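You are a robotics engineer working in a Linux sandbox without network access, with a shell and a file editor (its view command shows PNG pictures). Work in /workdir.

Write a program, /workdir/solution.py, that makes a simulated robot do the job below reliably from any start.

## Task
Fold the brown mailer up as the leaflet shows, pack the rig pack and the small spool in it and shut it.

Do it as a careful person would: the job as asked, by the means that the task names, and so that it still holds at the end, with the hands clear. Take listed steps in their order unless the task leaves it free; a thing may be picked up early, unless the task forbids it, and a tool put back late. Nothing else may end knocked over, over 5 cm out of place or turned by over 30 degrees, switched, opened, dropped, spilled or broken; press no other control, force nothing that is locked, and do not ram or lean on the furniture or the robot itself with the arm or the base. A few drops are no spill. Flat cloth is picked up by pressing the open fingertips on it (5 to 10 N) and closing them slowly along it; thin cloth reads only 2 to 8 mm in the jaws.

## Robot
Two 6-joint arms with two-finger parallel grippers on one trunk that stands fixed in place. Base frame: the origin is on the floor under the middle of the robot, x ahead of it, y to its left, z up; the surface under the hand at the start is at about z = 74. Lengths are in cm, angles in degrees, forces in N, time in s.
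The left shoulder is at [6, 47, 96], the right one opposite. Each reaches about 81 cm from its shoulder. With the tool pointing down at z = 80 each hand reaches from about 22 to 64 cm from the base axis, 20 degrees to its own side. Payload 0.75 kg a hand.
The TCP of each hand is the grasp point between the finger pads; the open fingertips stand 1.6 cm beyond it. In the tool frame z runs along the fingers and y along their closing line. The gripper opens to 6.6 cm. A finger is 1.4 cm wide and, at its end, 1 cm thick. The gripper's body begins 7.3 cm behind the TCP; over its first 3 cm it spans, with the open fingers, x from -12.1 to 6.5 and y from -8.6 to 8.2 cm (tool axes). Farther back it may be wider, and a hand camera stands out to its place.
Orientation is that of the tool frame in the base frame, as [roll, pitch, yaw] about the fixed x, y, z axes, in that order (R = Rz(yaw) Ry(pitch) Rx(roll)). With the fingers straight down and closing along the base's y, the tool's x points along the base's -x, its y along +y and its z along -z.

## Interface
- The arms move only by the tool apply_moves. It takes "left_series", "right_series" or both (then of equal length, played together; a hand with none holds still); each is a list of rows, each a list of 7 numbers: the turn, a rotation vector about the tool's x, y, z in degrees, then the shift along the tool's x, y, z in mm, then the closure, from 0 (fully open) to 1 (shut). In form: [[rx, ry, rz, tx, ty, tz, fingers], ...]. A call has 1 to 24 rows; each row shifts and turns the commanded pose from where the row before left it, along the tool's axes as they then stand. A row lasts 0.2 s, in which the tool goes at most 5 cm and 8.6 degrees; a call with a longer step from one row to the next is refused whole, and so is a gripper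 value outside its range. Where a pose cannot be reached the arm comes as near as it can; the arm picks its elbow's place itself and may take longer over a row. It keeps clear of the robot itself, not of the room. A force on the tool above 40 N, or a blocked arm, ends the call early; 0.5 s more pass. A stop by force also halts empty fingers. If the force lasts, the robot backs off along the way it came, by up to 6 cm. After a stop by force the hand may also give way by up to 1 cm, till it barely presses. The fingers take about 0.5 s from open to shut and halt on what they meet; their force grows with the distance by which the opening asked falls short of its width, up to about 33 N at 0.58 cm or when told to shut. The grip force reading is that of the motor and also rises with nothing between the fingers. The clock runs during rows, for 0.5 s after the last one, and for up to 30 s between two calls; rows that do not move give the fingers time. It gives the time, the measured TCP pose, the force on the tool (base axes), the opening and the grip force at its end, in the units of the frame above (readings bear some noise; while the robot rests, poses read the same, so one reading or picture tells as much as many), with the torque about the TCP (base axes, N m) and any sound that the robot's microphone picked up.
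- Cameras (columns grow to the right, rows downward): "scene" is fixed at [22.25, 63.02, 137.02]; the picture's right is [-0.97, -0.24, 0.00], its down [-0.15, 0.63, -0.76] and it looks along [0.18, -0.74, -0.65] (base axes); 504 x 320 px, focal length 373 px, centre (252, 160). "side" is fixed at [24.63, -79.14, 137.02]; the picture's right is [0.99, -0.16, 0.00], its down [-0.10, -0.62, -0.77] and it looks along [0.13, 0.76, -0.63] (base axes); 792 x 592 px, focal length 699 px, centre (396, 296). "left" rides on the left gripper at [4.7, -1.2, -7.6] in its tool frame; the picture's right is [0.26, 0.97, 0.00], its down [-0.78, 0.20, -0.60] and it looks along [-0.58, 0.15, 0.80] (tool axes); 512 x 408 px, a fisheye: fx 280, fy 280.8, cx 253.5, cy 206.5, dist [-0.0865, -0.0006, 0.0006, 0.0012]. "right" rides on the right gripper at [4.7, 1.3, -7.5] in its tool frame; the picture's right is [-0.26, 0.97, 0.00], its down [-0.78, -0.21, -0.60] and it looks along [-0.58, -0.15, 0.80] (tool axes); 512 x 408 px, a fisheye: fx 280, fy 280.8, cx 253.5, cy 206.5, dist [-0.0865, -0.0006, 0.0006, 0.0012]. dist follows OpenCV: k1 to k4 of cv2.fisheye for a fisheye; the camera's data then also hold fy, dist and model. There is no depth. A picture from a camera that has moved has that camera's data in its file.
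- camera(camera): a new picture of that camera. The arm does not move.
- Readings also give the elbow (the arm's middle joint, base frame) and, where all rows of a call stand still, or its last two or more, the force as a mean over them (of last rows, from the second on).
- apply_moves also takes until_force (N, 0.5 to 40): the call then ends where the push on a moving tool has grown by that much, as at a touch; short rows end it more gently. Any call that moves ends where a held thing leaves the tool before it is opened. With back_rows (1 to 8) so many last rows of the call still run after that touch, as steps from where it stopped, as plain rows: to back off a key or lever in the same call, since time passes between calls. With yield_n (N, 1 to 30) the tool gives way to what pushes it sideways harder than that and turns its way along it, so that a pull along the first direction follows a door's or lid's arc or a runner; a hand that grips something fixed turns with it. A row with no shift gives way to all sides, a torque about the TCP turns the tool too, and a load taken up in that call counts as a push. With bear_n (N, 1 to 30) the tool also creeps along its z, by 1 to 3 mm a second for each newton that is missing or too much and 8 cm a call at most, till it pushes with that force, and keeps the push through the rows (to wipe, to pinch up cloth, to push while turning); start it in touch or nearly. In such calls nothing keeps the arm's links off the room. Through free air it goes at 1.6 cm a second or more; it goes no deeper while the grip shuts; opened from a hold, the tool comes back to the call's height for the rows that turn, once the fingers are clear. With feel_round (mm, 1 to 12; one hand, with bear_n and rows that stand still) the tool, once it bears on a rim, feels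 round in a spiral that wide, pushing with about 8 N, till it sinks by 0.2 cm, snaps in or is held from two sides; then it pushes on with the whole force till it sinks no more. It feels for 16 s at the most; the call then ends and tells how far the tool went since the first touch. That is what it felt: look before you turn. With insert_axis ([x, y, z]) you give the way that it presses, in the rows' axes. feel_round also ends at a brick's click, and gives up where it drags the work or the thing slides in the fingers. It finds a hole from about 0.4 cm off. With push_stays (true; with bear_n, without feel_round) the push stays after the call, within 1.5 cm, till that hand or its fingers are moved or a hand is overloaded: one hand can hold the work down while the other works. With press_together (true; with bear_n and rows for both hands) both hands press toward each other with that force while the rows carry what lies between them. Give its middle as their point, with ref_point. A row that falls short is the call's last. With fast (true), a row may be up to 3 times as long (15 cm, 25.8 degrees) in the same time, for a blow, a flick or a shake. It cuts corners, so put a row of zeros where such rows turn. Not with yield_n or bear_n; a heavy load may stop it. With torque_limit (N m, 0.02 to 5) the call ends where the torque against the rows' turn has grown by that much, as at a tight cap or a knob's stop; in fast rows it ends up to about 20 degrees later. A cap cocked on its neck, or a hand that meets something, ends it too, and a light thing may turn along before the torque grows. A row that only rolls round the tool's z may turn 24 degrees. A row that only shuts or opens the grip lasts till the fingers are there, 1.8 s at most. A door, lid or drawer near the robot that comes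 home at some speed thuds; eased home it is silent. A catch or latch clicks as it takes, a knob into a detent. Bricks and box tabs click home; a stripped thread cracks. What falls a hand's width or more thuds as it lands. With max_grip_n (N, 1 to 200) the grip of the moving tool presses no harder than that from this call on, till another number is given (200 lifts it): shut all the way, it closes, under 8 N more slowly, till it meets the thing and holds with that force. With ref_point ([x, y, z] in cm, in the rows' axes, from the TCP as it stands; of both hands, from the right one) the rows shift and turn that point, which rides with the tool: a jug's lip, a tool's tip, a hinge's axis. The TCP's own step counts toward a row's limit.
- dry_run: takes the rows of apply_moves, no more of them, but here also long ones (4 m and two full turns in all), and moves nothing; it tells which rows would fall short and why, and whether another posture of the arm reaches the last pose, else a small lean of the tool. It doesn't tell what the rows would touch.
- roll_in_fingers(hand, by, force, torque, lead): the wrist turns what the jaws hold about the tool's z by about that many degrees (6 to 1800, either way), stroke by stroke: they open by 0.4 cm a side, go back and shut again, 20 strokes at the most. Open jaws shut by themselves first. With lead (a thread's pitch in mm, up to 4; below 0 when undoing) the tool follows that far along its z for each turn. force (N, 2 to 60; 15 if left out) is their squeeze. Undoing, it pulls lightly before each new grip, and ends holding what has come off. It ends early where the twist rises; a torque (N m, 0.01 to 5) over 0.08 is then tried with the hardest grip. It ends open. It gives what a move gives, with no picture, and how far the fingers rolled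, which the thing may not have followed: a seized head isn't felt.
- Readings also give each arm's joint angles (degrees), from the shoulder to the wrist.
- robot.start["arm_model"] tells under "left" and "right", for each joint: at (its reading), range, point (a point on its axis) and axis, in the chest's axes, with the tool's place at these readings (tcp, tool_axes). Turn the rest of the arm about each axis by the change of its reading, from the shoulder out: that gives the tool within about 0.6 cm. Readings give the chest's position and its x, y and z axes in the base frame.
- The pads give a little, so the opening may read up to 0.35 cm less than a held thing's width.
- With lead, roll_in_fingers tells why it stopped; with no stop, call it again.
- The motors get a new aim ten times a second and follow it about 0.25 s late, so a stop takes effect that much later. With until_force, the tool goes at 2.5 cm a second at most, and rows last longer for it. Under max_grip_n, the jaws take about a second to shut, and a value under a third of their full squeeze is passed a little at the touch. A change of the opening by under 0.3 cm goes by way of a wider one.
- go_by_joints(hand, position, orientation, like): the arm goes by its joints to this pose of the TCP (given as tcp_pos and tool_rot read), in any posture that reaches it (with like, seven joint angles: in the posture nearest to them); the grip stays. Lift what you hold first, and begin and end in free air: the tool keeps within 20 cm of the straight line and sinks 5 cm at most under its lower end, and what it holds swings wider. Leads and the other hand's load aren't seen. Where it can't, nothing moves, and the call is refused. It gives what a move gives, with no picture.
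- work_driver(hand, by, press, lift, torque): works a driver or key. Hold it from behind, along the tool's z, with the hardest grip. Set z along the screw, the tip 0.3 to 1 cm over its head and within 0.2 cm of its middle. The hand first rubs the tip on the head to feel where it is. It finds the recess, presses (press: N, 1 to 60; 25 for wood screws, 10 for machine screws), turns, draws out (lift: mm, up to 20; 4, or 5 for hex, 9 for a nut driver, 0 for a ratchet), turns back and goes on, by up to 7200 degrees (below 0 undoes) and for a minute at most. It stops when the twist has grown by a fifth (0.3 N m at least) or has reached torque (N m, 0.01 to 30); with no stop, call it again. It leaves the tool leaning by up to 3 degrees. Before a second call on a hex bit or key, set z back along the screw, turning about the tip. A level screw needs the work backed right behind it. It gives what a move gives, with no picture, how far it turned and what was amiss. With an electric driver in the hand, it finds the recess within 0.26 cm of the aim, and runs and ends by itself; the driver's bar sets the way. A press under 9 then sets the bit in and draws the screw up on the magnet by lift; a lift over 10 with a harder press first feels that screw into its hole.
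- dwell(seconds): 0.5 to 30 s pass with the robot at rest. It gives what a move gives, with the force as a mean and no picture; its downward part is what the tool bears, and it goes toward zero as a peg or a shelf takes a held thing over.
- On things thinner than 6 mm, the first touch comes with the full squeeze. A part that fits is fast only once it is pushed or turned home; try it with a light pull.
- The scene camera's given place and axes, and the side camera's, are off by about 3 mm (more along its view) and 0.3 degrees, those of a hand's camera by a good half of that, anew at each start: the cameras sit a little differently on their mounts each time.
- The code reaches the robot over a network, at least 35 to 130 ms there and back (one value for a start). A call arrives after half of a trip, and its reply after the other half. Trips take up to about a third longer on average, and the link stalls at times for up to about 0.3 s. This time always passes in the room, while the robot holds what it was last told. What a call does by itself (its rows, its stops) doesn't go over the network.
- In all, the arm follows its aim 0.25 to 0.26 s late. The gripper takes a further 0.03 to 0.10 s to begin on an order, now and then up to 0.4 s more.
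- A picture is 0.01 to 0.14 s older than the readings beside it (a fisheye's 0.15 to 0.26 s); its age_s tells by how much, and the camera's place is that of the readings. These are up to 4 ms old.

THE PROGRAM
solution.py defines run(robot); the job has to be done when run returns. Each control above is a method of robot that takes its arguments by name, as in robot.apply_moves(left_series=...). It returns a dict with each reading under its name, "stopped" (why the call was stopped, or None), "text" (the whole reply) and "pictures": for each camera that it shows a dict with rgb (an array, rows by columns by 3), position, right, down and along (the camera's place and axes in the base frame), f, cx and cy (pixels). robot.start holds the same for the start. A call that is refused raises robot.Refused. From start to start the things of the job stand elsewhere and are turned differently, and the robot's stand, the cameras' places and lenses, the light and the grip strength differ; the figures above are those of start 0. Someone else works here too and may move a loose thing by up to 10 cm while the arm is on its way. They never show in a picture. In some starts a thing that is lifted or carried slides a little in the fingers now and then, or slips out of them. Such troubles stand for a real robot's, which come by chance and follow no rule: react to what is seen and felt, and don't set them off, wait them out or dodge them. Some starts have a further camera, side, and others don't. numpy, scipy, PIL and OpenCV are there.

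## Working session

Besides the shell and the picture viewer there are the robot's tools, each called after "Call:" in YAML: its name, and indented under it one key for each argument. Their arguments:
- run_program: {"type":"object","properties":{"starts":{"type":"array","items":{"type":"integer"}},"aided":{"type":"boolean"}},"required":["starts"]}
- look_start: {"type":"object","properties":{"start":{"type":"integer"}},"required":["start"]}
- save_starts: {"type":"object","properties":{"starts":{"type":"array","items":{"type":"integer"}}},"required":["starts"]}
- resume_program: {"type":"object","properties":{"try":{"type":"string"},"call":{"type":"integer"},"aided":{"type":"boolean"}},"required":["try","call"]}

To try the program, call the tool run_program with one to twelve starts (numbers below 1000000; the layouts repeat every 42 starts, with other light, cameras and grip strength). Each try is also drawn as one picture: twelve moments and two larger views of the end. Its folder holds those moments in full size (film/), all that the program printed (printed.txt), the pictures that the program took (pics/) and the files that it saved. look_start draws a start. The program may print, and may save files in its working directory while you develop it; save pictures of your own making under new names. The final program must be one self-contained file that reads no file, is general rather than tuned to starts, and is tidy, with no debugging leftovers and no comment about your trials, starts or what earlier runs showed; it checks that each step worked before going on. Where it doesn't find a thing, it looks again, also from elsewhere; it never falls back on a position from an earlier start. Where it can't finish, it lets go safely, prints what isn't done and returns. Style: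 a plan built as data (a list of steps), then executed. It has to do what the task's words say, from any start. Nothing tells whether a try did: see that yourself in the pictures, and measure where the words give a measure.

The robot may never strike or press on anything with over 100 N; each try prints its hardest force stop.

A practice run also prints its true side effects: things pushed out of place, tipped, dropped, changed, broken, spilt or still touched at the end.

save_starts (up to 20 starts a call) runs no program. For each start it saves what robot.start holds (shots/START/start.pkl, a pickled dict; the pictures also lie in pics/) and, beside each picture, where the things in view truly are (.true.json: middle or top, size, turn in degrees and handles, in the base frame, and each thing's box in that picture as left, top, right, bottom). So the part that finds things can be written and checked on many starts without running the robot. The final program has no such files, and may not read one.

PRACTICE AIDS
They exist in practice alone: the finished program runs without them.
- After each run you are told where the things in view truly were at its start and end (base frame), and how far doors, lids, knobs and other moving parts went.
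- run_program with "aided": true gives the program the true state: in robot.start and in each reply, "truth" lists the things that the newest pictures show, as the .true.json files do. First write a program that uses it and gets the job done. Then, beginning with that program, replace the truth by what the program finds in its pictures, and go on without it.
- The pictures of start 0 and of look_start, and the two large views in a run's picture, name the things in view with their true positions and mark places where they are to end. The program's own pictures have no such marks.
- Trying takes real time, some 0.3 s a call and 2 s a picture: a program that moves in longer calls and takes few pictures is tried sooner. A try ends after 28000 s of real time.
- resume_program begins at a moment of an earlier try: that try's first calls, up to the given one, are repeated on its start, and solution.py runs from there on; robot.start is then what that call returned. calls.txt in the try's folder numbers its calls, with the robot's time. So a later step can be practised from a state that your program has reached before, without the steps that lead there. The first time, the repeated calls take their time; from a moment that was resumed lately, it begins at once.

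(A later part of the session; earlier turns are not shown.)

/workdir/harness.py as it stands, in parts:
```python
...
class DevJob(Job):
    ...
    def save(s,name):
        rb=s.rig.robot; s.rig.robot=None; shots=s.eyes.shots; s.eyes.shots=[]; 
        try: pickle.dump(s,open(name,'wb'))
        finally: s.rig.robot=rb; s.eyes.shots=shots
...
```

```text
truly, at the start (base frame, cm): brown mailer middle [33.2, 19.7, 74.1], turned -101.0 degrees; rig pack middle [46.5, -11.4, 75.7], turned -74.0 degrees; brown mailer inside top [33.6, 19.6, 74.3], turned -101.0 degrees; small spool middle [37.6, -13.9, 75.7], turned -74.0 degrees; rig keeper middle [36.0, -78.0, 75.3], turned -90.0 degrees; blue lead weight middle [37.0, -52.2, 75.7], turned -80.0 degrees; yellow lead weight middle [29.6, -49.7, 75.7], turned -104.0 degrees; red lead weight middle [46.0, -50.7, 75.7], turned -95.0 degrees; brown mailer back wall middle [41.1, 18.2, 74.1], turned to -0.0 degrees (shut 90.0, open 0.0); brown mailer left back ear middle [43.1, 28.7, 74.1], turned to 0.0 degrees (shut 90.0, open 0.0); brown mailer front wall middle [25.4, 21.3, 74.1], turned to 0.0 degrees (shut 90.0, open 0.0); brown mailer right back ear middle [38.9, 7.7, 74.1], turned to 0.0 degrees (shut 90.0, open 0.0); brown mailer left outer wall middle [35.5, 31.2, 74.1], turned to -0.0 degrees (shut 90.0, open 0.0); brown mailer lid middle [48.9, 16.7, 74.1], turned to -0.0 degrees (shut 90.0, open 0.0); brown mailer right outer wall middle [31.0, 8.2, 74.1], turned to -0.0 degrees (shut 90.0, open 0.0); blue rig braid middle [37.0, -42.8, 75.0]
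truly, at the end (base frame, cm): brown mailer middle [32.0, 10.1, 74.1], turned -98.0 degrees; blue rig braid middle [37.0, -42.8, 75.0]; red rig braid middle [45.8, -41.9, 75.0]; blue beaded hook middle [36.2, -32.6, 75.6], turned -96.0 degrees; rig parts board middle [37.0, -42.5, 74.7], turned -90.0 degrees; red beaded hook middle [45.9, -31.2, 75.6], turned -76.0 degrees; red lead weight middle [46.0, -50.7, 75.7], turned -95.0 degrees; blue lead weight middle [37.0, -52.2, 75.7], turned -80.0 degrees; yellow rig braid middle [29.0, -41.3, 75.0]; brown mailer left wall top middle [33.2, 18.5, 79.9], turned to 91.8 degrees (shut 90.0, open 0.0); yellow lead weight middle [29.6, -49.7, 75.7], turned -104.0 degrees; yellow beaded hook middle [27.7, -30.8, 75.6], turned -82.0 degrees; brown mailer left back ear middle [36.2, 18.1, 77.0], turned to 89.4 degrees (shut 90.0, open 0.0); brown mailer left outer wall middle [33.2, 18.9, 77.1], turned to 89.5 degrees (shut 90.0, open 0.0); brown mailer left lid wing middle [33.6, 17.5, 77.6], turned to 94.0 degrees (shut 90.0, open 0.0); brown mailer left inner wall middle [33.1, 18.1, 77.1], turned to 87.5 degrees (shut 90.0, open 0.0)
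truly, parts that move: brown mailer back wall turns from 90 (shut) to 0 (open) degrees: -0 at the start, -0.2 to 133.9 on the way, 86.6 at the end; brown mailer left back ear turns from 90 (shut) to 0 (open) degrees: 0 at the start, -13.8 to 155.9 on the way, 89.4 at the end; brown mailer front wall turns from 90 (shut) to 0 (open) degrees: 0 at the start, 0 to 149.9 on the way, 84.2 at the end; brown mailer right back ear turns from 90 (shut) to 0 (open) degrees: 0 at the start, -2.3 to 158.4 on the way, 89.4 at the end; brown mailer left outer wall turns from 90 (shut) to 0 (open) degrees: -0 at the start, -0 to 90.5 on the way, 89.5 at the end; brown mailer lid turns from 90 (shut) to 0 (open) degrees: -0 at the start, -84.5 to 96.1 on the way, 96.1 at the end; brown mailer right outer wall turns from 90 (shut) to 0 (open) degrees: -0 at the start, -2 to 90.5 on the way, 89.5 at the end; brown mailer left inner wall turns from 90 (shut) to 0 (open) degrees: -0 at the start, -0 to 111.4 on the way, 87.5 at the end
0 s: survey
74 s: drag
84 s: ratchet back earL
96 s: ratchet back earL
108 s: ratchet back earL
120 s: ratchet back earL
133 s: ratchet back earL
145 s: ratchet back earL
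158 s: drag
166 s: ratchet back earL
178 s: ratchet back earL
190 s: ratchet back earL
201 s: ratchet back earL
213 s: carry
227 s: ratchet front
241 s: ratchet front
254 s: ratchet front
265 s: ratchet front
276 s: ratchet front
288 s: crease front
328 s: carry
343 s: raise back
379 s: hold back
392 s: recline
409 s: fold ear back earL
430 s: fold ear front earL
448 s: fold ear front earL
466 s: right front
511 s: close left
535 s: seat L
543 s: tip up
559 s: fold ear back earR
596 s: fold ear front earR
666 s: fold ear front earR
730 s: close right
785 s: seat R
792 s: pack rig pack
819 s: pack small spool
848 s: hold lid
867 s: clasp lid
889 s: fold wing
904 s: curl tuck
927 s: prop
939 s: tuck in
959 s: press lid

start 139: the program ran to its end; ended at 702 s after 472 calls; force stops 1, the hardest at 40 N; side effects: none; picture: runs/099_start139/film.png
truly, at the start (base frame, cm): brown mailer middle [37.4, 14.4, 74.1], turned -76.0 degrees; rig pack middle [43.8, -16.5, 75.7], turned -98.0 degrees; brown mailer inside top [37.7, 14.5, 74.3], turned -76.0 degrees; small spool middle [34.6, -15.1, 75.7], turned -98.0 degrees; order board middle [39.3, -15.8, 74.4], turned -98.0 degrees; brown mailer right inner wall middle [41.8, -3.2, 74.1], turned to -0.0 degrees (shut 90.0, open 0.0); brown mailer left outer wall middle [34.5, 25.8, 74.1], turned to -0.0 degrees (shut 90.0, open 0.0); brown mailer right front ear middle [32.3, 2.0, 74.1], turned to -0.0 degrees (shut 90.0, open 0.0); brown mailer right wall top middle [41.0, -0.2, 74.1], turned to -0.0 degrees (shut 90.0, open 0.0); brown mailer back wall middle [45.2, 16.3, 74.1], turned to -0.0 degrees (shut 90.0, open 0.0); brown mailer left back ear middle [42.4, 26.7, 74.1], turned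 to 0.0 degrees (shut 90.0, open 0.0); brown mailer left wall top middle [33.7, 28.9, 74.1], turned to -0.0 degrees (shut 90.0, open 0.0); brown mailer front wall middle [29.6, 12.4, 74.1], turned to 0.0 degrees (shut 90.0, open 0.0); brown mailer left front ear middle [27.1, 22.8, 74.1], turned to -0.0 degrees (shut 90.0, open 0.0); brown mailer right outer wall middle [40.2, 3.0, 74.1], turned to -0.0 degrees (shut 90.0, open 0.0); brown mailer left inner wall middle [32.9, 31.9, 74.1], turned to -0.0 degrees (shut 90.0, open 0.0)
truly, at the end (base frame, cm): brown mailer middle [31.6, 10.4, 74.1], turned -99.0 degrees; red beaded hook middle [45.9, -36.2, 75.6], turned -76.0 degrees; blue beaded hook middle [36.2, -37.6, 75.6], turned -96.0 degrees; red rig braid middle [45.8, -46.9, 75.0]; blue rig braid middle [37.0, -47.8, 75.0]; rig parts board middle [37.0, -47.5, 74.7], turned -90.0 degrees; brown mailer left wall top middle [32.9, 18.8, 79.9], turned to 91.5 degrees (shut 90.0, open 0.0); yellow beaded hook middle [27.7, -35.8, 75.6], turned -82.0 degrees; yellow rig braid middle [29.0, -46.3, 75.0]; red lead weight middle [46.0, -55.7, 75.7], turned -95.0 degrees; blue lead weight middle [37.0, -57.2, 75.7], turned -80.0 degrees; brown mailer left outer wall middle [33.0, 19.1, 77.1], turned to 89.5 degrees (shut 90.0, open 0.0); yellow lead weight middle [29.6, -54.7, 75.7], turned -104.0 degrees; brown mailer left lid wing middle [33.3, 17.8, 77.6], turned to 93.2 degrees (shut 90.0, open 0.0); brown mailer left inner wall middle [32.9, 18.4, 77.1], turned to 87.8 degrees (shut 90.0, open 0.0); brown mailer left front ear middle [29.8, 19.3, 77.1], turned to 89.4 degrees (shut 90.0, open 0.0)
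truly, parts that move: brown mailer right inner wall turns from 90 (shut) to 0 (open) degrees: -0 at the start, -0.1 to 110 on the way, 90.8 at the end; brown mailer left outer wall turns from 90 (shut) to 0 (open) degrees: -0 at the start, -0 to 90.5 on the way, 89.5 at the end; brown mailer right front ear turns from 90 (shut) to 0 (open) degrees: -0 at the start, -34.9 to 159.5 on the way, 89.4 at the end; brown mailer right wall top turns from 90 (shut) to 0 (open) degrees: -0 at the start, -0.1 to 94.9 on the way, 88.4 at the end; brown mailer back wall turns from 90 (shut) to 0 (open) degrees: -0 at the start, -0.1 to 132.7 on the way, 86.7 at the end; brown mailer left back ear turns from 90 (shut) to 0 (open) degrees: 0 at the start, -13.7 to 149 on the way, 89.4 at the end; brown mailer left wall top turns from 90 (shut) to 0 (open) degrees: -0 at the start, -0 to 97.1 on the way, 91.5 at the end; brown mailer front wall turns from 90 (shut) to 0 (open) degrees: 0 at the start, 0 to 150.6 on the way, 84 at the end
0 s: survey
70 s: ratchet back earL
85 s: ratchet back earL
97 s: carry
112 s: ratchet front
126 s: ratchet front
Trying again: stopped in row 6 (left hand): the force on the tool passed its limit at 40 N (the readings are from after the stop); the commanded pose is now the measured one.
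138 s: ratchet front
150 s: ratchet front
161 s: ratchet front
172 s: crease front
213 s: carry
230 s: raise back
264 s: hold back
276 s: recline
293 s: fold ear back earL
315 s: fold ear front earL
336 s: right front
354 s: close left
389 s: seat L
397 s: tip up
413 s: fold ear back earR
432 s: fold ear front earR
451 s: fold ear front earR
470 s: close right
506 s: seat R
514 s: pack rig pack
542 s: pack small spool
565 s: hold lid
588 s: clasp lid
611 s: fold wing
626 s: curl tuck
649 s: prop
663 s: tuck in
682 s: press lid
```

View /workdir/runs/099_start136/film.png

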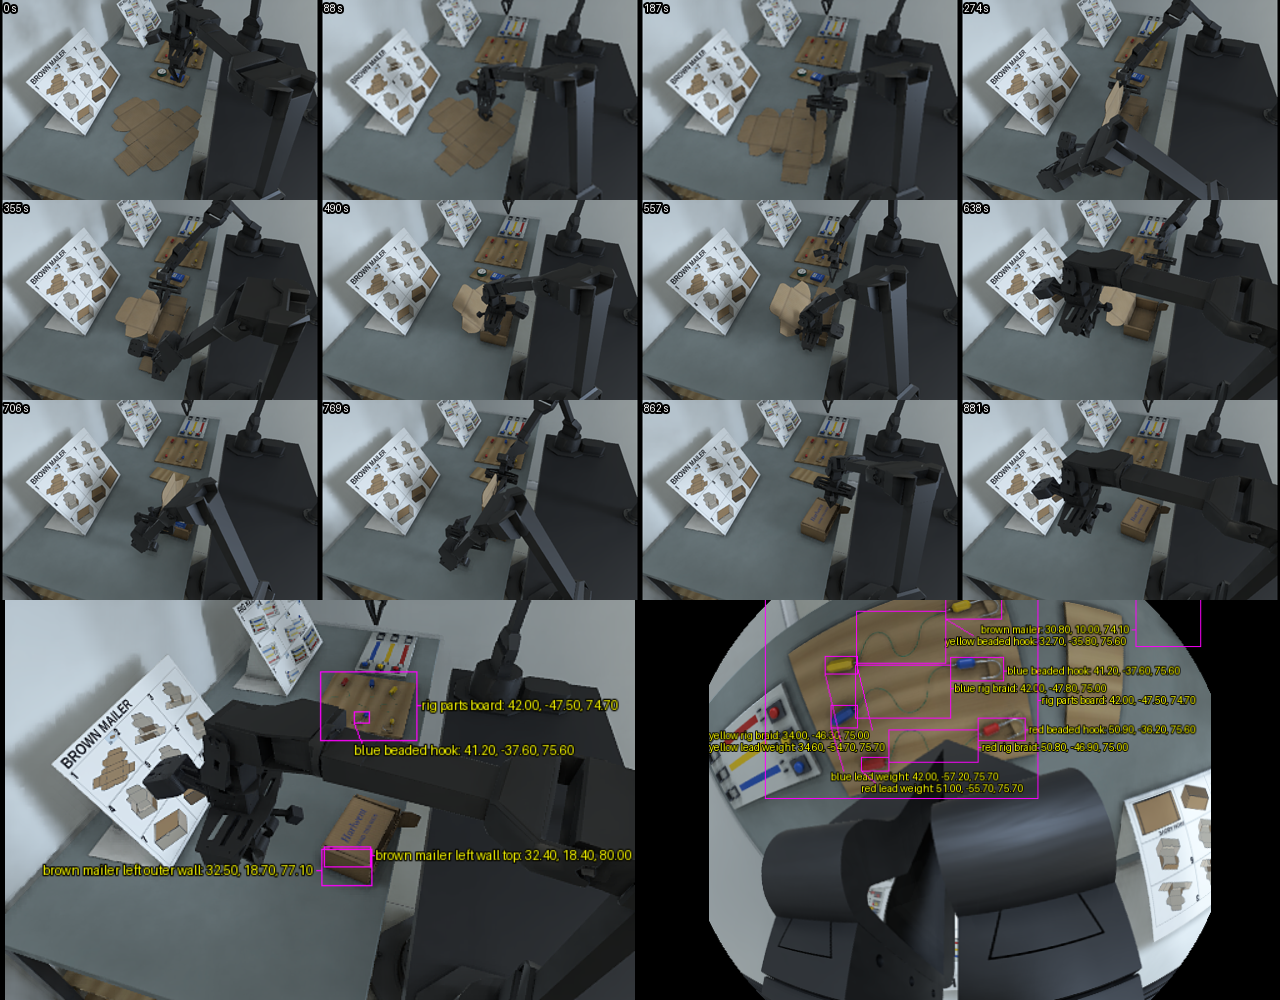

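View /workdir/runs/099_start129/film.png

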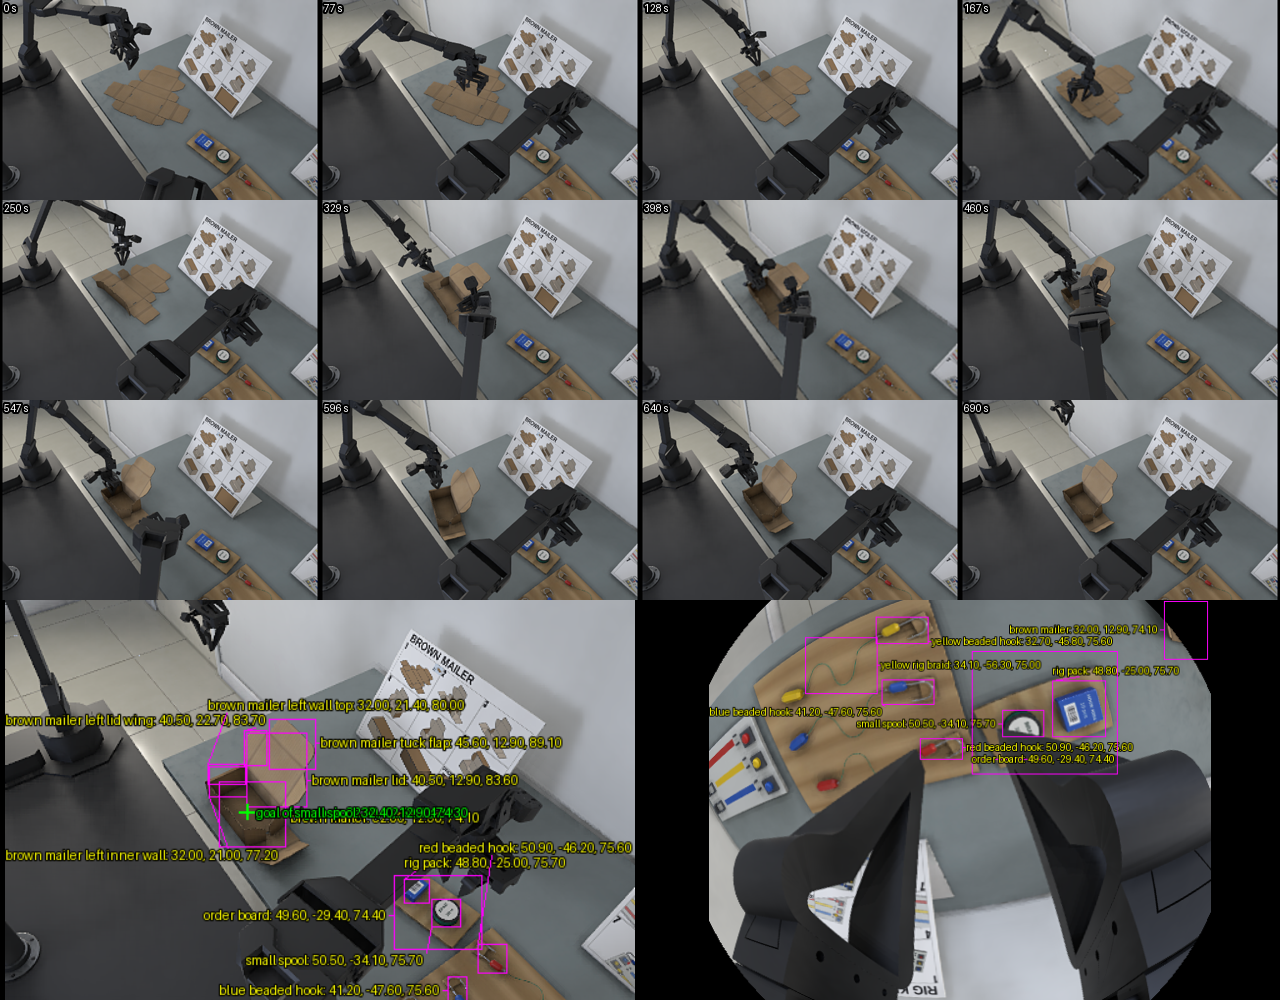

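```bash
cd /workdir; ls runs/099_start136 runs/099_start136/film; sed -n 1570,1960p mailer.py
```

```text
runs/099_start136:
calls.txt
film
film.png
pics
printed.txt
solution.py

runs/099_start136/film:
00_0s.png
01_88s.png
02_187s.png
03_274s.png
04_355s.png
05_490s.png
06_557s.png
07_638s.png
08_706s.png
09_769s.png
10_862s.png
11_881s.png
            [replace(home[-1], p=home[-1].p + rise * EZ, push=NOTHING, rows=2) for rise in (1, 8)])


def prop_ways(box, along, azimuth, tilt, spin):
    """The shut fingertips come to stand against the back wall."""
    R = box.tool(azimuth, tilt, spin)
    clear, against = (touching(box, 'back', (along, 9.2), R, off) for off in (2, -.15))
    return [[Way(clear + box.R @ [13 - along, 1, 2], R, 0), Way(clear), Way(against, step=.8, rows=3)]]


# ---------------------------------------------------------------- the steps

# Where the mailer is best worked on.
FOLDING, BOXING, TIPPED, CLOSING, SHUTTING = (36, 19, -82), (35, 17, -106), (32, 13, -90), (31, 9.5, -92), (31.5, 9.5, -96)
UPRIGHT = 88.5  # a wall that leans in at all stops the side wall's top strip
LEAN = 18       # of the lid, as it goes from the right hand to the left
# The opening, the downward push and the inward tilts with which a side wall's tab is worked into its slot.
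ROCKING = [(0, 5, (8, 0, 8)), (.65, 3, (4, -2, 5)), (0, 12, (-5, 11)), (.85, 3, (4, -1, 4)), (0, 18, (-2, 14, 0, 14)),
           (.5, 8, (-4, 8, -4, 8))]
SIGHTS = [((9, -4, 16), 0, 15, 180), ((8, -4, 9), 0, 40, 180), ((5, -6, 14), 50, 30, 150),
          ((12, -2, 11), -40, 30, 210), ((10, -5, 12), 20, 25, 230), ((12, -3, 15), 0, 35, 130)]
LOOKOUTS = [(38, -18, 96), (50, -8, 96), (32, 0, 98), (34, -34, 96)]


class Job(Hands):
    def __init__(self, robot):
        super().__init__(robot)
        self.round, self.attempt, self.presses = 0, 0, 0
        self.tilts = {'back_earL': -2.5, 'front': -2.3}
        self.stubborn, self.latched, self.seated, self.fetched, self.packed = (set() for _ in range(5))

    def overview(self, x=35, y=8):
        self.park(self.right)
        self.travel(self.left, self.left.posture(np.array([x, y, 100.]), frame(-EZ, EY)), OPEN)
        return [self.eyes.view(name) for name in self.eyes.fixed + ['left']]

    def find_again(self):
        try:
            self.look(odds=6)
        except Stuck:
            self.overview()
            self.look(odds=6)

    def survey(self):
        """Find the blank, learn the arms' and cameras' errors from it, and map the table."""
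        eyes = self.eyes
        eyes.forget()
        views = (self.overview(30, 8 + 10 * (self.attempt - 1)) if self.attempt else
                 [eyes.view(name, picture) for name, picture in self.rig.robot.start['pictures'].items()])
        found = eyes.find_blank(views)
        if not found.good:
            raise Stuck('the blank is not to be seen')
        self.box = found.box
        for view in views:
            eyes.sight(view, self.box)
        for arm in (self.right, self.left):
            self.park(self.other(arm))
            for sight in SIGHTS:
                self.travel(arm, self.sighting(arm, *sight), OPEN)
                views.append(eyes.view(arm.name))
                if eyes.sight(views[-1], self.box):
                    eyes.calibrate(self.box, [eyes.cameras[arm.name]])
            if sum(view.camera.arm is arm for view, _, _ in eyes.shots) < 5:
                raise Stuck(f'the {arm.name} camera does not agree with the others')
        self.box = blank = eyes.calibrate(self.box, list(eyes.cameras.values()))
        views += self.overview()
        eyes.settle(views)
        if eyes.find_blank(views[-1 - len(eyes.fixed):]).box.apart(blank) > 1.5:
            raise Stuck('the blank was moved')
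        self.table = Table(views, blank)

    def sighting(self, arm, place, azimuth, tilt, spin):
        """A posture that looks at the blank from the arm's own side, as near as the arm gets."""
        sign, facing = MIRROR[arm.name], Box([*self.box.pose[:2], -90])
        p = facing.at(sign * place[0], *place[1:])
        R = facing.tool(90 - sign * (90 + azimuth), tilt, spin)
        for back in range(0, 40, 2):
            q = arm.posture(p + back * unit((SHOULDER[arm.name] - p) * [.3, 1, 0]) + [max(30 - p[0], 0), 0, 0], R)
            if q is not None and leeway(q) > 8:
                return q
        raise Stuck('the blank is out of reach')

    def folding(self):
        """Where the walls are folded up: there the left hand has to fit between the front wall and the stand."""
        arm, ideal = self.left, Box(FOLDING)
        way = straddle_ways(ideal, 'front', 3, 0, 0, 0, -2.5)[0][-1]
        as_read = hand_points(*arm.pose(arm.posture(way.p, way.R), np.zeros(12)), OPEN) - 3 * EZ
        return self.station(FOLDING, self.box, (as_read - [*FOLDING[:2], 0]) @ ideal.R, 12)

    def boxing(self):
        return self.station(BOXING, self.box.folded(back=80, back_earL=0), swing=12)

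    def drag(self):
        """Two pressing fingertips take the flat blank along, about two thirds as far as they go."""
        there = self.folding()

        def part():
            off = there - self.box.pose
            return self.box.moved(self.box.pose + off * min(1, 10 / length(off[:2]), 20 / max(abs(off[2]), 1)))

        def plan(x, spin):
            box, goal = self.box, part()
            p, R = box.at(x, 0, CARD), box.tool(0, 0, spin)
            end = p + (goal.at(x, 0, CARD) - p) / .68
            return ([Way(p + 7 * EZ, R, OPEN), Way(p + .8 * EZ), Way(p, push=-9 * EZ, rows=2)],
                    [Way(end, turn(EZ * (goal.pose[2] - box.pose[2]) / .6) @ R, step=1.5),
                     Way(end + .5 * EZ, push=NOTHING), Way(end + 9 * EZ)])
        _, (down, along) = self.begin(self.left, plan, product((-1, -5, 3), (0, 180)))
        self.go(self.left, *down)
        self.rig.bear(self.left, 7)
        self.go(self.left, *along)
        self.box = part()
        self.look()

    def ratchet(self, name, along):
        """One stroke that bends a flat panel further up; it springs back by more than half. After a stroke
        that only slid the blank, the inner finger is set lower; after one that missed the edge, the outer one."""
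        arm, angle = self.left, self.box[name]
        force, top = 11, 41 if name != 'front' else 31 if angle < 7 else 36
        plan = lambda spin, lean, *felt: straddle_ways(self.box, name, along, spin, lean, top, self.tilts[name], *felt)
        key, (down, *_) = self.begin(arm, plan, product((0, 180), (0, 15) if name != 'front' else (0,)), [name])
        self.go(arm, *down)
        press = self.rig.bear(arm, 18)
        _, squeeze, ease, *_ = plan(*key, press)
        self.go(arm, *squeeze, squeeze=force)
        edge, inward = (((along, -10.95), self.box.R[:, 1]) if name == 'front' else ((-13.3, along), self.box.R[:, 0]))
        if (self.box.on(name, *edge) - arm.pose(arm.q)[0]) @ inward - arm.width / 2 > .35 and name in self.stubborn:
            self.go(arm, *ease, squeeze=force + 7)      # friction has held the outer finger short of the edge
            press = self.rig.bear(arm, 18)
            self.go(arm, *plan(*key, press)[1], squeeze=force)
        before, (*_, lift, leave) = self.box, plan(*key, press, arm.width)
        self.box = self.box.folded(**{name: angle + 10})
        self.maybe(**{name: (0, 56)})
        self.go(arm, *lift, squeeze=force, sliding=True)
        self.go(arm, *leave, squeeze=force, sliding=True)
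        self.look()
        self.stubborn.discard(name)
        if self.box[name] < angle + 5 < 20:
            self.stubborn.add(name)
            self.tilts[name] = np.clip(self.tilts[name] + (.8 if self.box.apart(before) > (.7 if name == 'front' else 1.2) else -.6), -4, -.5)

    def pinch(self, arm, name, at, keys, route, firsts=(0,), slack=.9, but=(), push=None):
        """Pinch a panel and lead the mailer along a route. A key tells the azimuth from which the hand
        comes and how far from there the edge is; the firsts are turns that the panel may make as the fingers shut."""
        def plan(first, key, sign):
            azimuth, depth = key
            start = self.box.folded(**{name: self.box[name] + first})
            states = [start] + start.toward(*route(start))
            return (*pinch_ways(self.box, start, name, np.array(at), depth, azimuth, sign, slack),
                    [Way(*state.pinch(name, at, azimuth, sign), box=state) for state in states[::3] + states[-1:]])
        (_, (azimuth, depth), sign), (fork, shut, lead) = self.begin(arm, plan, ranked(firsts, keys, (1, -1), cost=.1), [name, *but])
        self.go(arm, *fork, free=True)
        self.grips[arm] = Grip(name, partial(Box.pinch, name=name, at=at, azimuth=azimuth, sign=sign), back=max(depth + 2, 5))
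        self.go(arm, *shut, sliding=True)
        if not self.holds(name):
            raise Stuck(f'the {arm.name} hand missed the {name}')
        self.box = lead[0].box
        if push:
            self.lead(arm, *route(self.box), push=push)
            self.look()

    def carry(self):
        """Slide the blank to its place by the raised ear."""
        there = self.folding()

        def route(box):
            up = box.folded(back_earL=88)
            return [up.folded(lift=.5), up.moved(there).folded(lift=.5), up.moved(there).folded(back_earL=52)]
        self.pinch(self.left, 'back_earL', (-11.1, 7.7), [(180, 2.2), (200, 2.3), (160, 2.3)], route, (15, 8))
        self.maybe(back_earL=(18, 60))
        self.lead(self.left, *route(self.box))
        self.let_go(self.left)
        self.box = self.box.folded(back_earL=46)
        self.look()

    def push(self, arm, name, plan, keys, seconds, rest, but=(), **also):
        """Push a panel over, give its crease time to set, and let it spring back."""
        _, (over, back) = self.begin(arm, plan, keys, [name, *but], 1.2)
        before, self.box = self.box, self.box.folded(**{name: rest}, **also)
        near = {other: (self.box[other] - 14, self.box[other] + 14) for other in [*also, *over[0].shun] if self.box[other] > 0}
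        self.maybe(**{name: sorted((before[name], rest * 1.15))}, **near)
        self.go(arm, *over, sliding=True)
        self.wait(seconds)
        self.go(arm, *back, sliding=True)
        self.look()

    def crease_front(self):
        """The right hand presses the right flap on the table while the left folds the front wall far over.
        The nearer the two are to one line, the less the blank turns away."""
        def plan(place, tilt, spin):
            x, azimuth = place
            R = self.box.tool(azimuth, tilt, azimuth + spin)
            p = self.box.at(x, 2.5, CARD + lowest(R))
            return [[Way(p + 6 * EZ, R, 0), Way(p + .8 * EZ), Way(p, push=-18 * EZ, rows=3)]]
        keys = ranked([(11.5, 0), (13, 0), (15, 0), (17.5, 0), (19.7, 0), (17.5, -25), (19.7, -25)], (45, 35, 52), (0, 180, 270))
        _, (ways,) = self.begin(self.right, plan, keys, enough=.9)
        self.go(self.right, *ways)
        self.grips[self.right] = Grip('flap', None, 0)
        self.rig.bear(self.right, 20)
        self.push(self.left, 'front', lambda *key: front_ways(self.box, 6.8, *key, 157, 88), ranked((19, 14, 9, 4), SPINS, (0, 15), cost=.45), 6, 88,
                  front_earL=-14, front_earR=-14)
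        self.park(self.right)

    def raise_back(self):
        """Roll the back wall far over by its ear, then slide the mailer to its next place."""
        self.park(self.right)
        there, start, rolls = self.boxing(), self.box.pose, self.box['back'] < 55
        light = self.box.folded(back=80, back_earL=0, lift=.7)
        places = [np.array([39, np.clip(start[1], 17, 22) + by, -67]) for by in range(7)]
        place = min(places, key=lambda pose: self.crowding(light, start, pose) + .15 * pose[1])
        via = self.halfway(light.moved(place if rolls else start), there)

        def route(box):
            up = box.moved(place).folded(back=95, back_earL=0)
            roll = [up, up.folded(back=136, back_earL=-17), up] if box['back'] < 55 else []
            light = (roll or [box])[-1].folded(back=80, back_earL=0, lift=.7)
            return roll + [light, light.moved(via), light.moved(there), light.moved(there).folded(lift=0)]
        keys = [(180 - slope, 2.2) for slope in (22, 28, 36)]
        firsts = [angle - min(self.box['back_earL'] + self.box['back'], 58) for angle in (58, 51, 45)]
        self.pinch(self.left, 'back_earL', (-10.9, 8.6), keys, route, firsts, .7)
        states = route(self.box)
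        self.maybe(*(dict(back=angle, back_earL=max(44 - angle, 3)) for angle in range(0, 85, 14)))
        if len(states) > 4:
            self.lead(self.left, *states[:2])
            self.wait(5)
        self.lead(self.left, *states[-5:])
        self.let_go(self.left)
        self.box = self.box.folded(back=73, back_earL=5)
        self.look()

    def hold_back(self):
        """The right hand pinches the back wall from its right end, sets it upright and presses it down."""
        keys = [(slope, 6 / cosd(slope)) for slope in (26, 30, 33, 36)]
        self.pinch(self.right, 'back', (7.2, 8.6), keys, lambda box: [box.folded(back=UPRIGHT)], slack=1.5,
                   but=['back_earR', 'lid', 'wingR'], push=16)

    def recline(self):
        """Bend the lid back out of the way. Its wing may catch behind the right hand till that lets go."""
        _, (over, back) = self.begin(self.left, lambda *key: recline_ways(self.box, *key, -84),
                                     product((270, 235), SPINS), ['tuck'])
        self.box = self.box.folded(lid=-78, wingR=38)
        self.maybe(*(dict(lid=lid, wingR=-.4 * lid) for lid in range(-63, 1, 14)))
        self.grips[self.right].after = dict(lid=-46, wingR=22)
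        self.go(self.left, *over)
        self.wait(2)
        self.go(self.left, *back)
        self.look()

    def fold_ear(self, name):
        sign, back = SIDE[name[-1]], name.startswith('back')

        def plan(lean, spin):
            def axes(angle):
                part = np.clip((angle - 15) / 55, 0, 1) if back else 1
                return self.box.tool(90 - sign * (90 + lean[0] * part), 48 + (lean[1] - 48) * part, spin)
            point = (sign * 11.8, 6.6) if back else (sign * 11.7, -6.6)
            return push_ways(self.box, name, point, 156 + 2 * self.attempt, 80, axes, [twin])
        twin = ('front_ear' if back else 'back_ear') + name[-1]
        leans = [(35, 40), (35, 25), (0, 35), (70, 35), (70, 25)] if back else [(15, 38), (30, 38), (0, 38), (35, 27), (60, 30)]
        keys, sagged = ranked(leans, SPINS), dict(front=78) if name == 'front_earL' else {}
        if sign > 0:
            self.present(self.right, plan, keys, [name], self.tipped())
        self.push(self.hand(name[-1]), name, plan, keys, 3, 86, **sagged)

    def right_front(self):
        """Set the front wall upright."""
        self.push(self.left, 'front', lambda spin: front_ways(self.box, -3.5, 4, spin, 0, 97, 82), product(SPINS), 1, 88)

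    def close_left(self):
        """The right hand raises the mailer so that the left gets under the flap and rolls it over."""
        key, (scoop, lift, _, over, roll) = self.begin(self.left, lambda *key: side_ways('L', *key, self.box, self.box, 9),
                                                       product((-.4, -1.1), (180, 0), (8, 0, 14)), side_angles('L'))
        level = self.box.folded(back=UPRIGHT - self.round)
        self.maybe(*side_outcomes('L'))
        self.lead(self.right, level.folded(tip=-5, lift=1.05) if level['outerL'] < 30 else level)
        self.go(self.left, *scoop)
        self.lead(self.right, level, push=16)
        self.go(self.left, *lift, *over, *roll, sliding=True)
        self.latch(self.left, 'L', *key)

    def close_right(self):
        """The right hand raises the flap of the tipped mailer. The left hand sets that down and makes way."""
        left, right = self.left, self.right
        there = self.station(CLOSING, self.box.folded(tip=0, lift=0, **side_angles('R', 90, 90, 90)))
        plan = lambda *key: side_ways('R', *key, self.box, self.box.moved(there).folded(tip=0, lift=0), -10)
        keys = list(product((-.4,), (180, 0), (14, 8, 20, 0, -10)))
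        self.present(right, plan, keys, side_angles('R'), self.tipped())
        key, (scoop, lift, down, over, roll) = self.begin(right, plan, keys, side_angles('R'))
        self.maybe(*side_outcomes('R'))
        self.go(right, *scoop)
        self.go(right, *lift)
        held = [Way(*self.grips[left].pose(way.box)) for way in down]
        self.rig.play({right: right.path(down), left: left.path(held)})
        self.box = over[-1].box
        try:
            self.go(right, *over)
        except Stuck:
            for twist in (0, 14, 20):
                with suppress(Stuck):
                    self.go(right, *draw_out_ways(self.box, 'R', *key[:2], twist), sliding=True)
                    break
            raise
        self.let_go(left)
        self.go(left, Way(left.pose(left.want)[0] + 1.5 * EZ - 7 * self.box.R[:, 0]))
        self.go(right, *roll, sliding=True)
        self.latch(right, 'R', *key)

    def latch(self, arm, side, along, spin, lean):
        """Squeeze the double wall and rock the hand, now hard, now lightly, till the tab drops into its slot."""
        box, clicks = self.box, self.rig.clicks
        p, upright = astride(box, side, along, spin, lean)
        self.box = box.folded(**side_outcomes(side)[0], front=87, back=UPRIGHT)
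        tilted = lambda tilt: box.tool(90 + 90 * SIDE[side], tilt, spin, lean)
        most = next((tilt for tilt in range(14, 0, -2) if arm.reaches(p, tilted(tilt))), 0)
        self.go(arm, Way(p, upright, 0, rows=2), Way(rows=2), sliding=True)
        for gap, push, tilts in ROCKING:
            self.go(arm, *[Way(p, tilted(min(tilt, most)), gap, -push * EZ, 3) for tilt in tilts], sliding=True)
            if self.rig.clicks > clicks:
                self.latched.add(side)
                break
        self.go(arm, Way(p, upright, push=NOTHING, rows=2), Way(gap=3, rows=3), Way(p + 7.5 * EZ), sliding=True)
        self.look()

    def latch_again(self, side):
        key = self.over_wall(self.hand(side), side)
        self.maybe(*side_outcomes(side))
        self.latch(self.hand(side), side, *key)

    def seat(self, side):
        """Press a side wall's top strip, so that its tab goes all the way into the base."""
        arm, clicks = self.hand(side), self.rig.clicks
        if self.box['outer' + side] < 75:
            raise Stuck('the side has sprung open')

        def plan(*key):
            p, R = astride(self.box, side, *key, 1.05, 6.15)
            return [[Way(p + 2.5 * EZ, R, 0), Way(p + .5 * EZ), Way(p, push=-(28 + 3 * self.attempt) * EZ, rows=4), Way(rows=3),
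                     Way(p + .3 * EZ, push=NOTHING, rows=2), Way(p + 5 * EZ)]]
        _, (ways,) = self.begin(arm, plan, product((-.4,), (180, 0), (8, 14, 0, 20)))
        self.box = self.box.folded(**side_angles(side, 90, 93, 86))
        self.maybe(*side_outcomes(side)[1:3], *[side_angles(side, 90, 66, 112)] * (side not in self.latched))
        self.go(arm, *ways)
        self.look()
        clicked = side in self.latched or self.rig.clicks > clicks
        if self.box['outer' + side] > 82 and (clicked or self.attempt and self.box['top' + side] > 84):
            self.seated.add(side)
            self.settled.update(side_outcomes(side)[0], **side_angles(side, 90, 91, 88))
        if len(self.seated) == 2:
            self.settled.update(front=87, back=UPRIGHT)

    def over_wall(self, arm, side, *states):
        """Set the open fingers astride a side wall, in a way that allows for these states."""
        def plan(*key):
            p, R = astride(self.box, side, *key)
            return [[Way(p + 7.5 * EZ, R, 3.4), Way(p)],
                    [Way(*astride(state, side, *key), 1, box=state) for state in self.box.toward(*states)[::3]]]
        if states or not self.holds('back'):
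            self.park(self.other(arm))
        key, (ways, _) = self.begin(arm, plan, product((-1,), (180, 0), (14, 7, 0, -7)),
                                    [*side_angles(side), 'front_ear' + side, 'back_ear' + side], 3)
        self.go(arm, *ways)
        return key

    def tipped(self):
        """States with the right end in the air, those that suit the right arm best first."""
        ranked = sorted(product((0, -2, 3), (0, 2, 4, 7), (0, -12, 12), (0, 2, 4)),
                        key=lambda change: length(np.multiply(change, [1, 1, .25, .8])))
        return [self.box.moved(np.add(TIPPED, change[:3])).folded(tip=10, lift=change[3]) for change in ranked]

    def tip_up(self):
        """Raise the mailer's right end by its left wall."""
        key = self.over_wall(self.left, 'L', self.box.folded(tip=10), self.tipped()[0], self.box.moved(CLOSING))
        self.grips[self.left] = Grip('wall', lambda box: astride(box, 'L', *key), 3, 6.5)
        self.go(self.left, Way(gap=0, rows=4))
        self.lead(self.left, self.box.folded(tip=10))

    def spot(self, item):
        """Where an item lies, if a camera sees it now."""
        places = (item.spot(self.eyes.view(name)) for name in ['right'] + self.eyes.fixed)
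        return next((place for place in places if place is not None and
                     (item.name in self.fetched or not self.box.contains(place[:3]))), None)

    def find_item(self, item):
        for lookout in [None] + LOOKOUTS:
            if lookout:
                self.travel(self.right, self.right.posture(np.array(lookout), hand_axes(270, 15, 90)), OPEN)
            place = self.spot(item)
            if place is not None:
                return place
        raise Stuck(f'the {item.name} is not to be seen')
```

```bash
cd /workdir; cat > /tmp/ends.py <<'E'
import sys, glob, json
import numpy as np
from PIL import Image, ImageDraw
run=sys.argv[1]; starts=sys.argv[3:]
tiles=[]
for s in starts:
    d=f'runs/{run}_start{s}'
    fs=sorted(glob.glob(d+'/film/*.png'))
    im=Image.open(fs[-1]).convert('RGB')
    tiles.append((s,im))
    print(s, im.size, fs[-1])
W=520;H=390
out=Image.new('RGB',(W*4,H*((len(tiles)+3)//4)))
for i,(s,im) in enumerate(tiles):
    t=im.resize((W,H),Image.LANCZOS); ImageDraw.Draw(t).text((4,4),s,fill='yellow')
    out.paste(t,(W*(i%4),H*(i//4)))
out.save(sys.argv[2])
E
python /tmp/ends.py 099 view/ends099.png 128 130 131 132 133 134 135 137 138 139; ls runs/099_start136/pics | tail -12; cat tools/strip.py
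```

```text
128 (640, 400) runs/099_start128/film/11_673s.png
130 (640, 400) runs/099_start130/film/11_667s.png
131 (640, 400) runs/099_start131/film/11_659s.png
132 (640, 400) runs/099_start132/film/11_716s.png
133 (640, 400) runs/099_start133/film/11_733s.png
134 (640, 400) runs/099_start134/film/11_703s.png
135 (640, 400) runs/099_start135/film/11_789s.png
137 (640, 400) runs/099_start137/film/11_656s.png
138 (640, 400) runs/099_start138/film/11_979s.png
139 (640, 400) runs/099_start139/film/11_702s.png
523_scene.json
523_scene.png
524_side.json
524_side.png
525_left.json
525_left.png
529_scene.json
529_scene.png
530_side.json
530_side.png
531_left.json
531_left.png
"strip.py RUN CAMERA x0 y0 x1 y1 FIRST LAST EVERY OUT [cols] [scale]: crops of a run's pictures with their times"
import sys,glob,cv2,numpy as np
run,cam=sys.argv[1:3]; x0,y0,x1,y1,a,b,ev=map(int,sys.argv[3:10]); cols=int(sys.argv[11]) if len(sys.argv)>11 else 6; sc=float(sys.argv[12]) if len(sys.argv)>12 else 1
calls=[l.split() for l in open(run+'/calls.txt')]; cams=[c for c in calls if c[3]=='camera']
fs=[f for f in sorted(glob.glob(run+'/pics/*.png')) if not f.split('/')[-1].startswith('000')]
T=[(f,c) for f,c in zip(fs,cams) if cam in f.split('/')[-1] and a<=float(c[1])<=b][::ev]; ims=[]
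for f,c in T:
    im=cv2.resize(cv2.imread(f)[y0:y1,x0:x1],None,fx=sc,fy=sc,interpolation=cv2.INTER_CUBIC); cv2.putText(im,f'{c[1]}s c{c[0]} #{f.split("/")[-1][:3]}',(2,12),0,.42,(0,255,255),1); ims.append(im)
while len(ims)%cols: ims.append(ims[0]*0)
cv2.imwrite(sys.argv[10],np.vstack([np.hstack(ims[i:i+cols]) for i in range(0,len(ims),cols)])); print(len(T),len(cams),len(fs))
```

View /workdir/view/ends099.png

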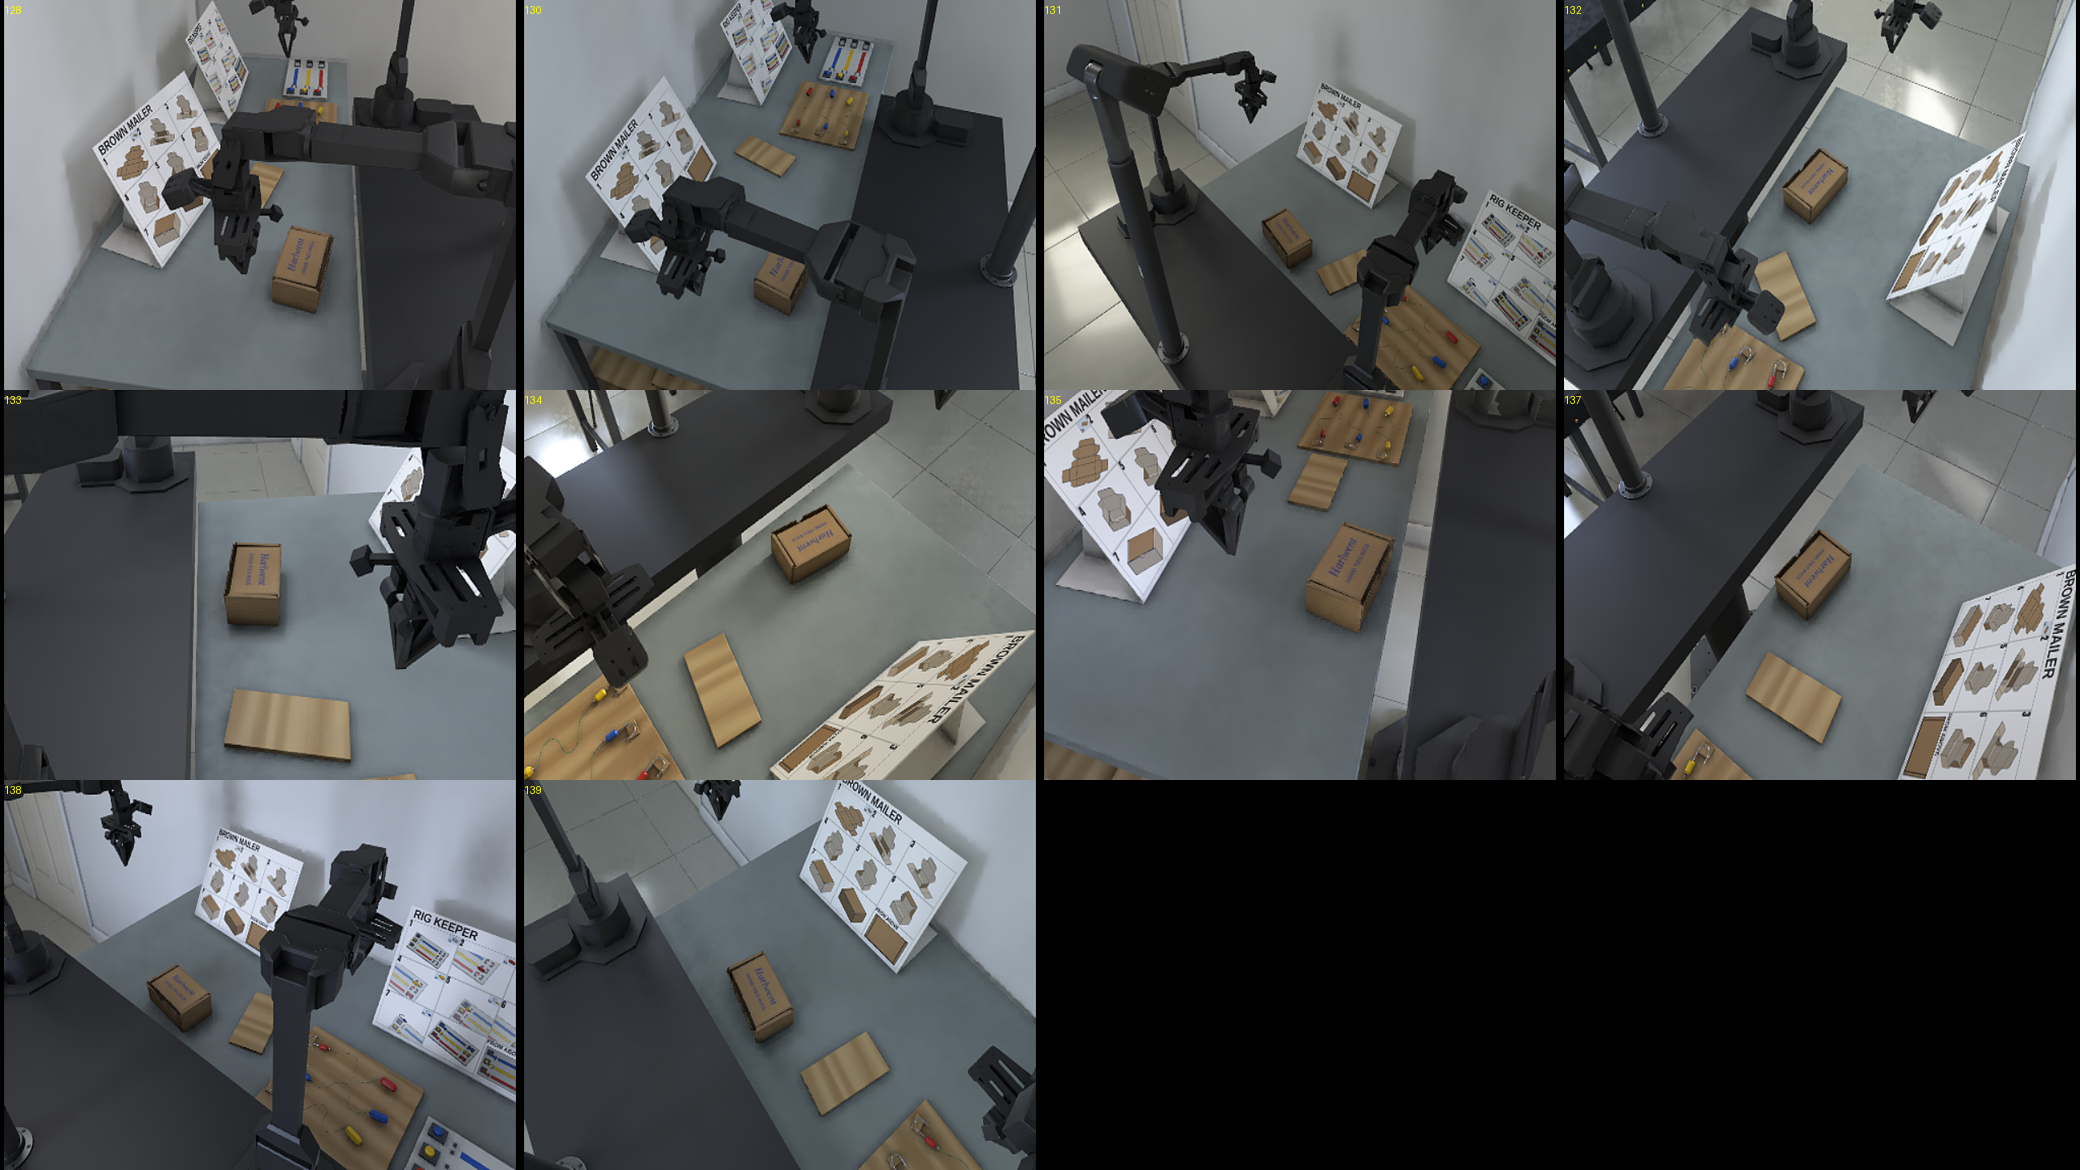

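```bash
cd /workdir; cp solution.py ck/solution_099.py; python tools/strip.py runs/099_start130 left 0 0 512 408 630 670 1 view/a.png 4 1; ls runs/099_start130/pics | tail -5; awk '$2>=445 && $2<=535' runs/099_start136/calls.txt | cut -c1-170
```

```text
3 240 240
461_scene.png
462_side.json
462_side.png
463_left.json
463_left.png
304 446.4 s apply_moves
305 449.9 s dwell
306 452.4 s apply_moves
307 452.4 s camera
308 452.6 s camera
309 452.8 s camera
310 452.9 s camera
311 458.5 s apply_moves
312 458.6 s camera
313 458.7 s camera
314 458.8 s camera
315 458.9 s camera
316 462.7 s apply_moves
317 464.3 s apply_moves
318 465.6 s apply_moves
319 466.7 s apply_moves
320 469.2 s apply_moves
321 469.2 s camera
322 469.4 s camera
323 469.6 s camera
324 469.7 s camera
325 478.4 s apply_moves
326 479.2 s go_by_joints
327 480.2 s apply_moves
328 486.1 s apply_moves
329 488.6 s apply_moves
330 489.4 s go_by_joints
331 490.4 s apply_moves
332 490.5 s camera
333 490.6 s camera
334 490.8 s camera
335 492.5 s apply_moves
336 493.9 s apply_moves
337 495.1 s apply_moves
338 500.4 s apply_moves
339 500.5 s camera
340 500.6 s camera
341 500.8 s camera
342 500.9 s camera
343 524.1 s apply_moves
344 527.7 s dwell
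345 530.1 s apply_moves
346 530.2 s camera
347 530.3 s camera
348 530.5 s camera
349 530.6 s camera
```

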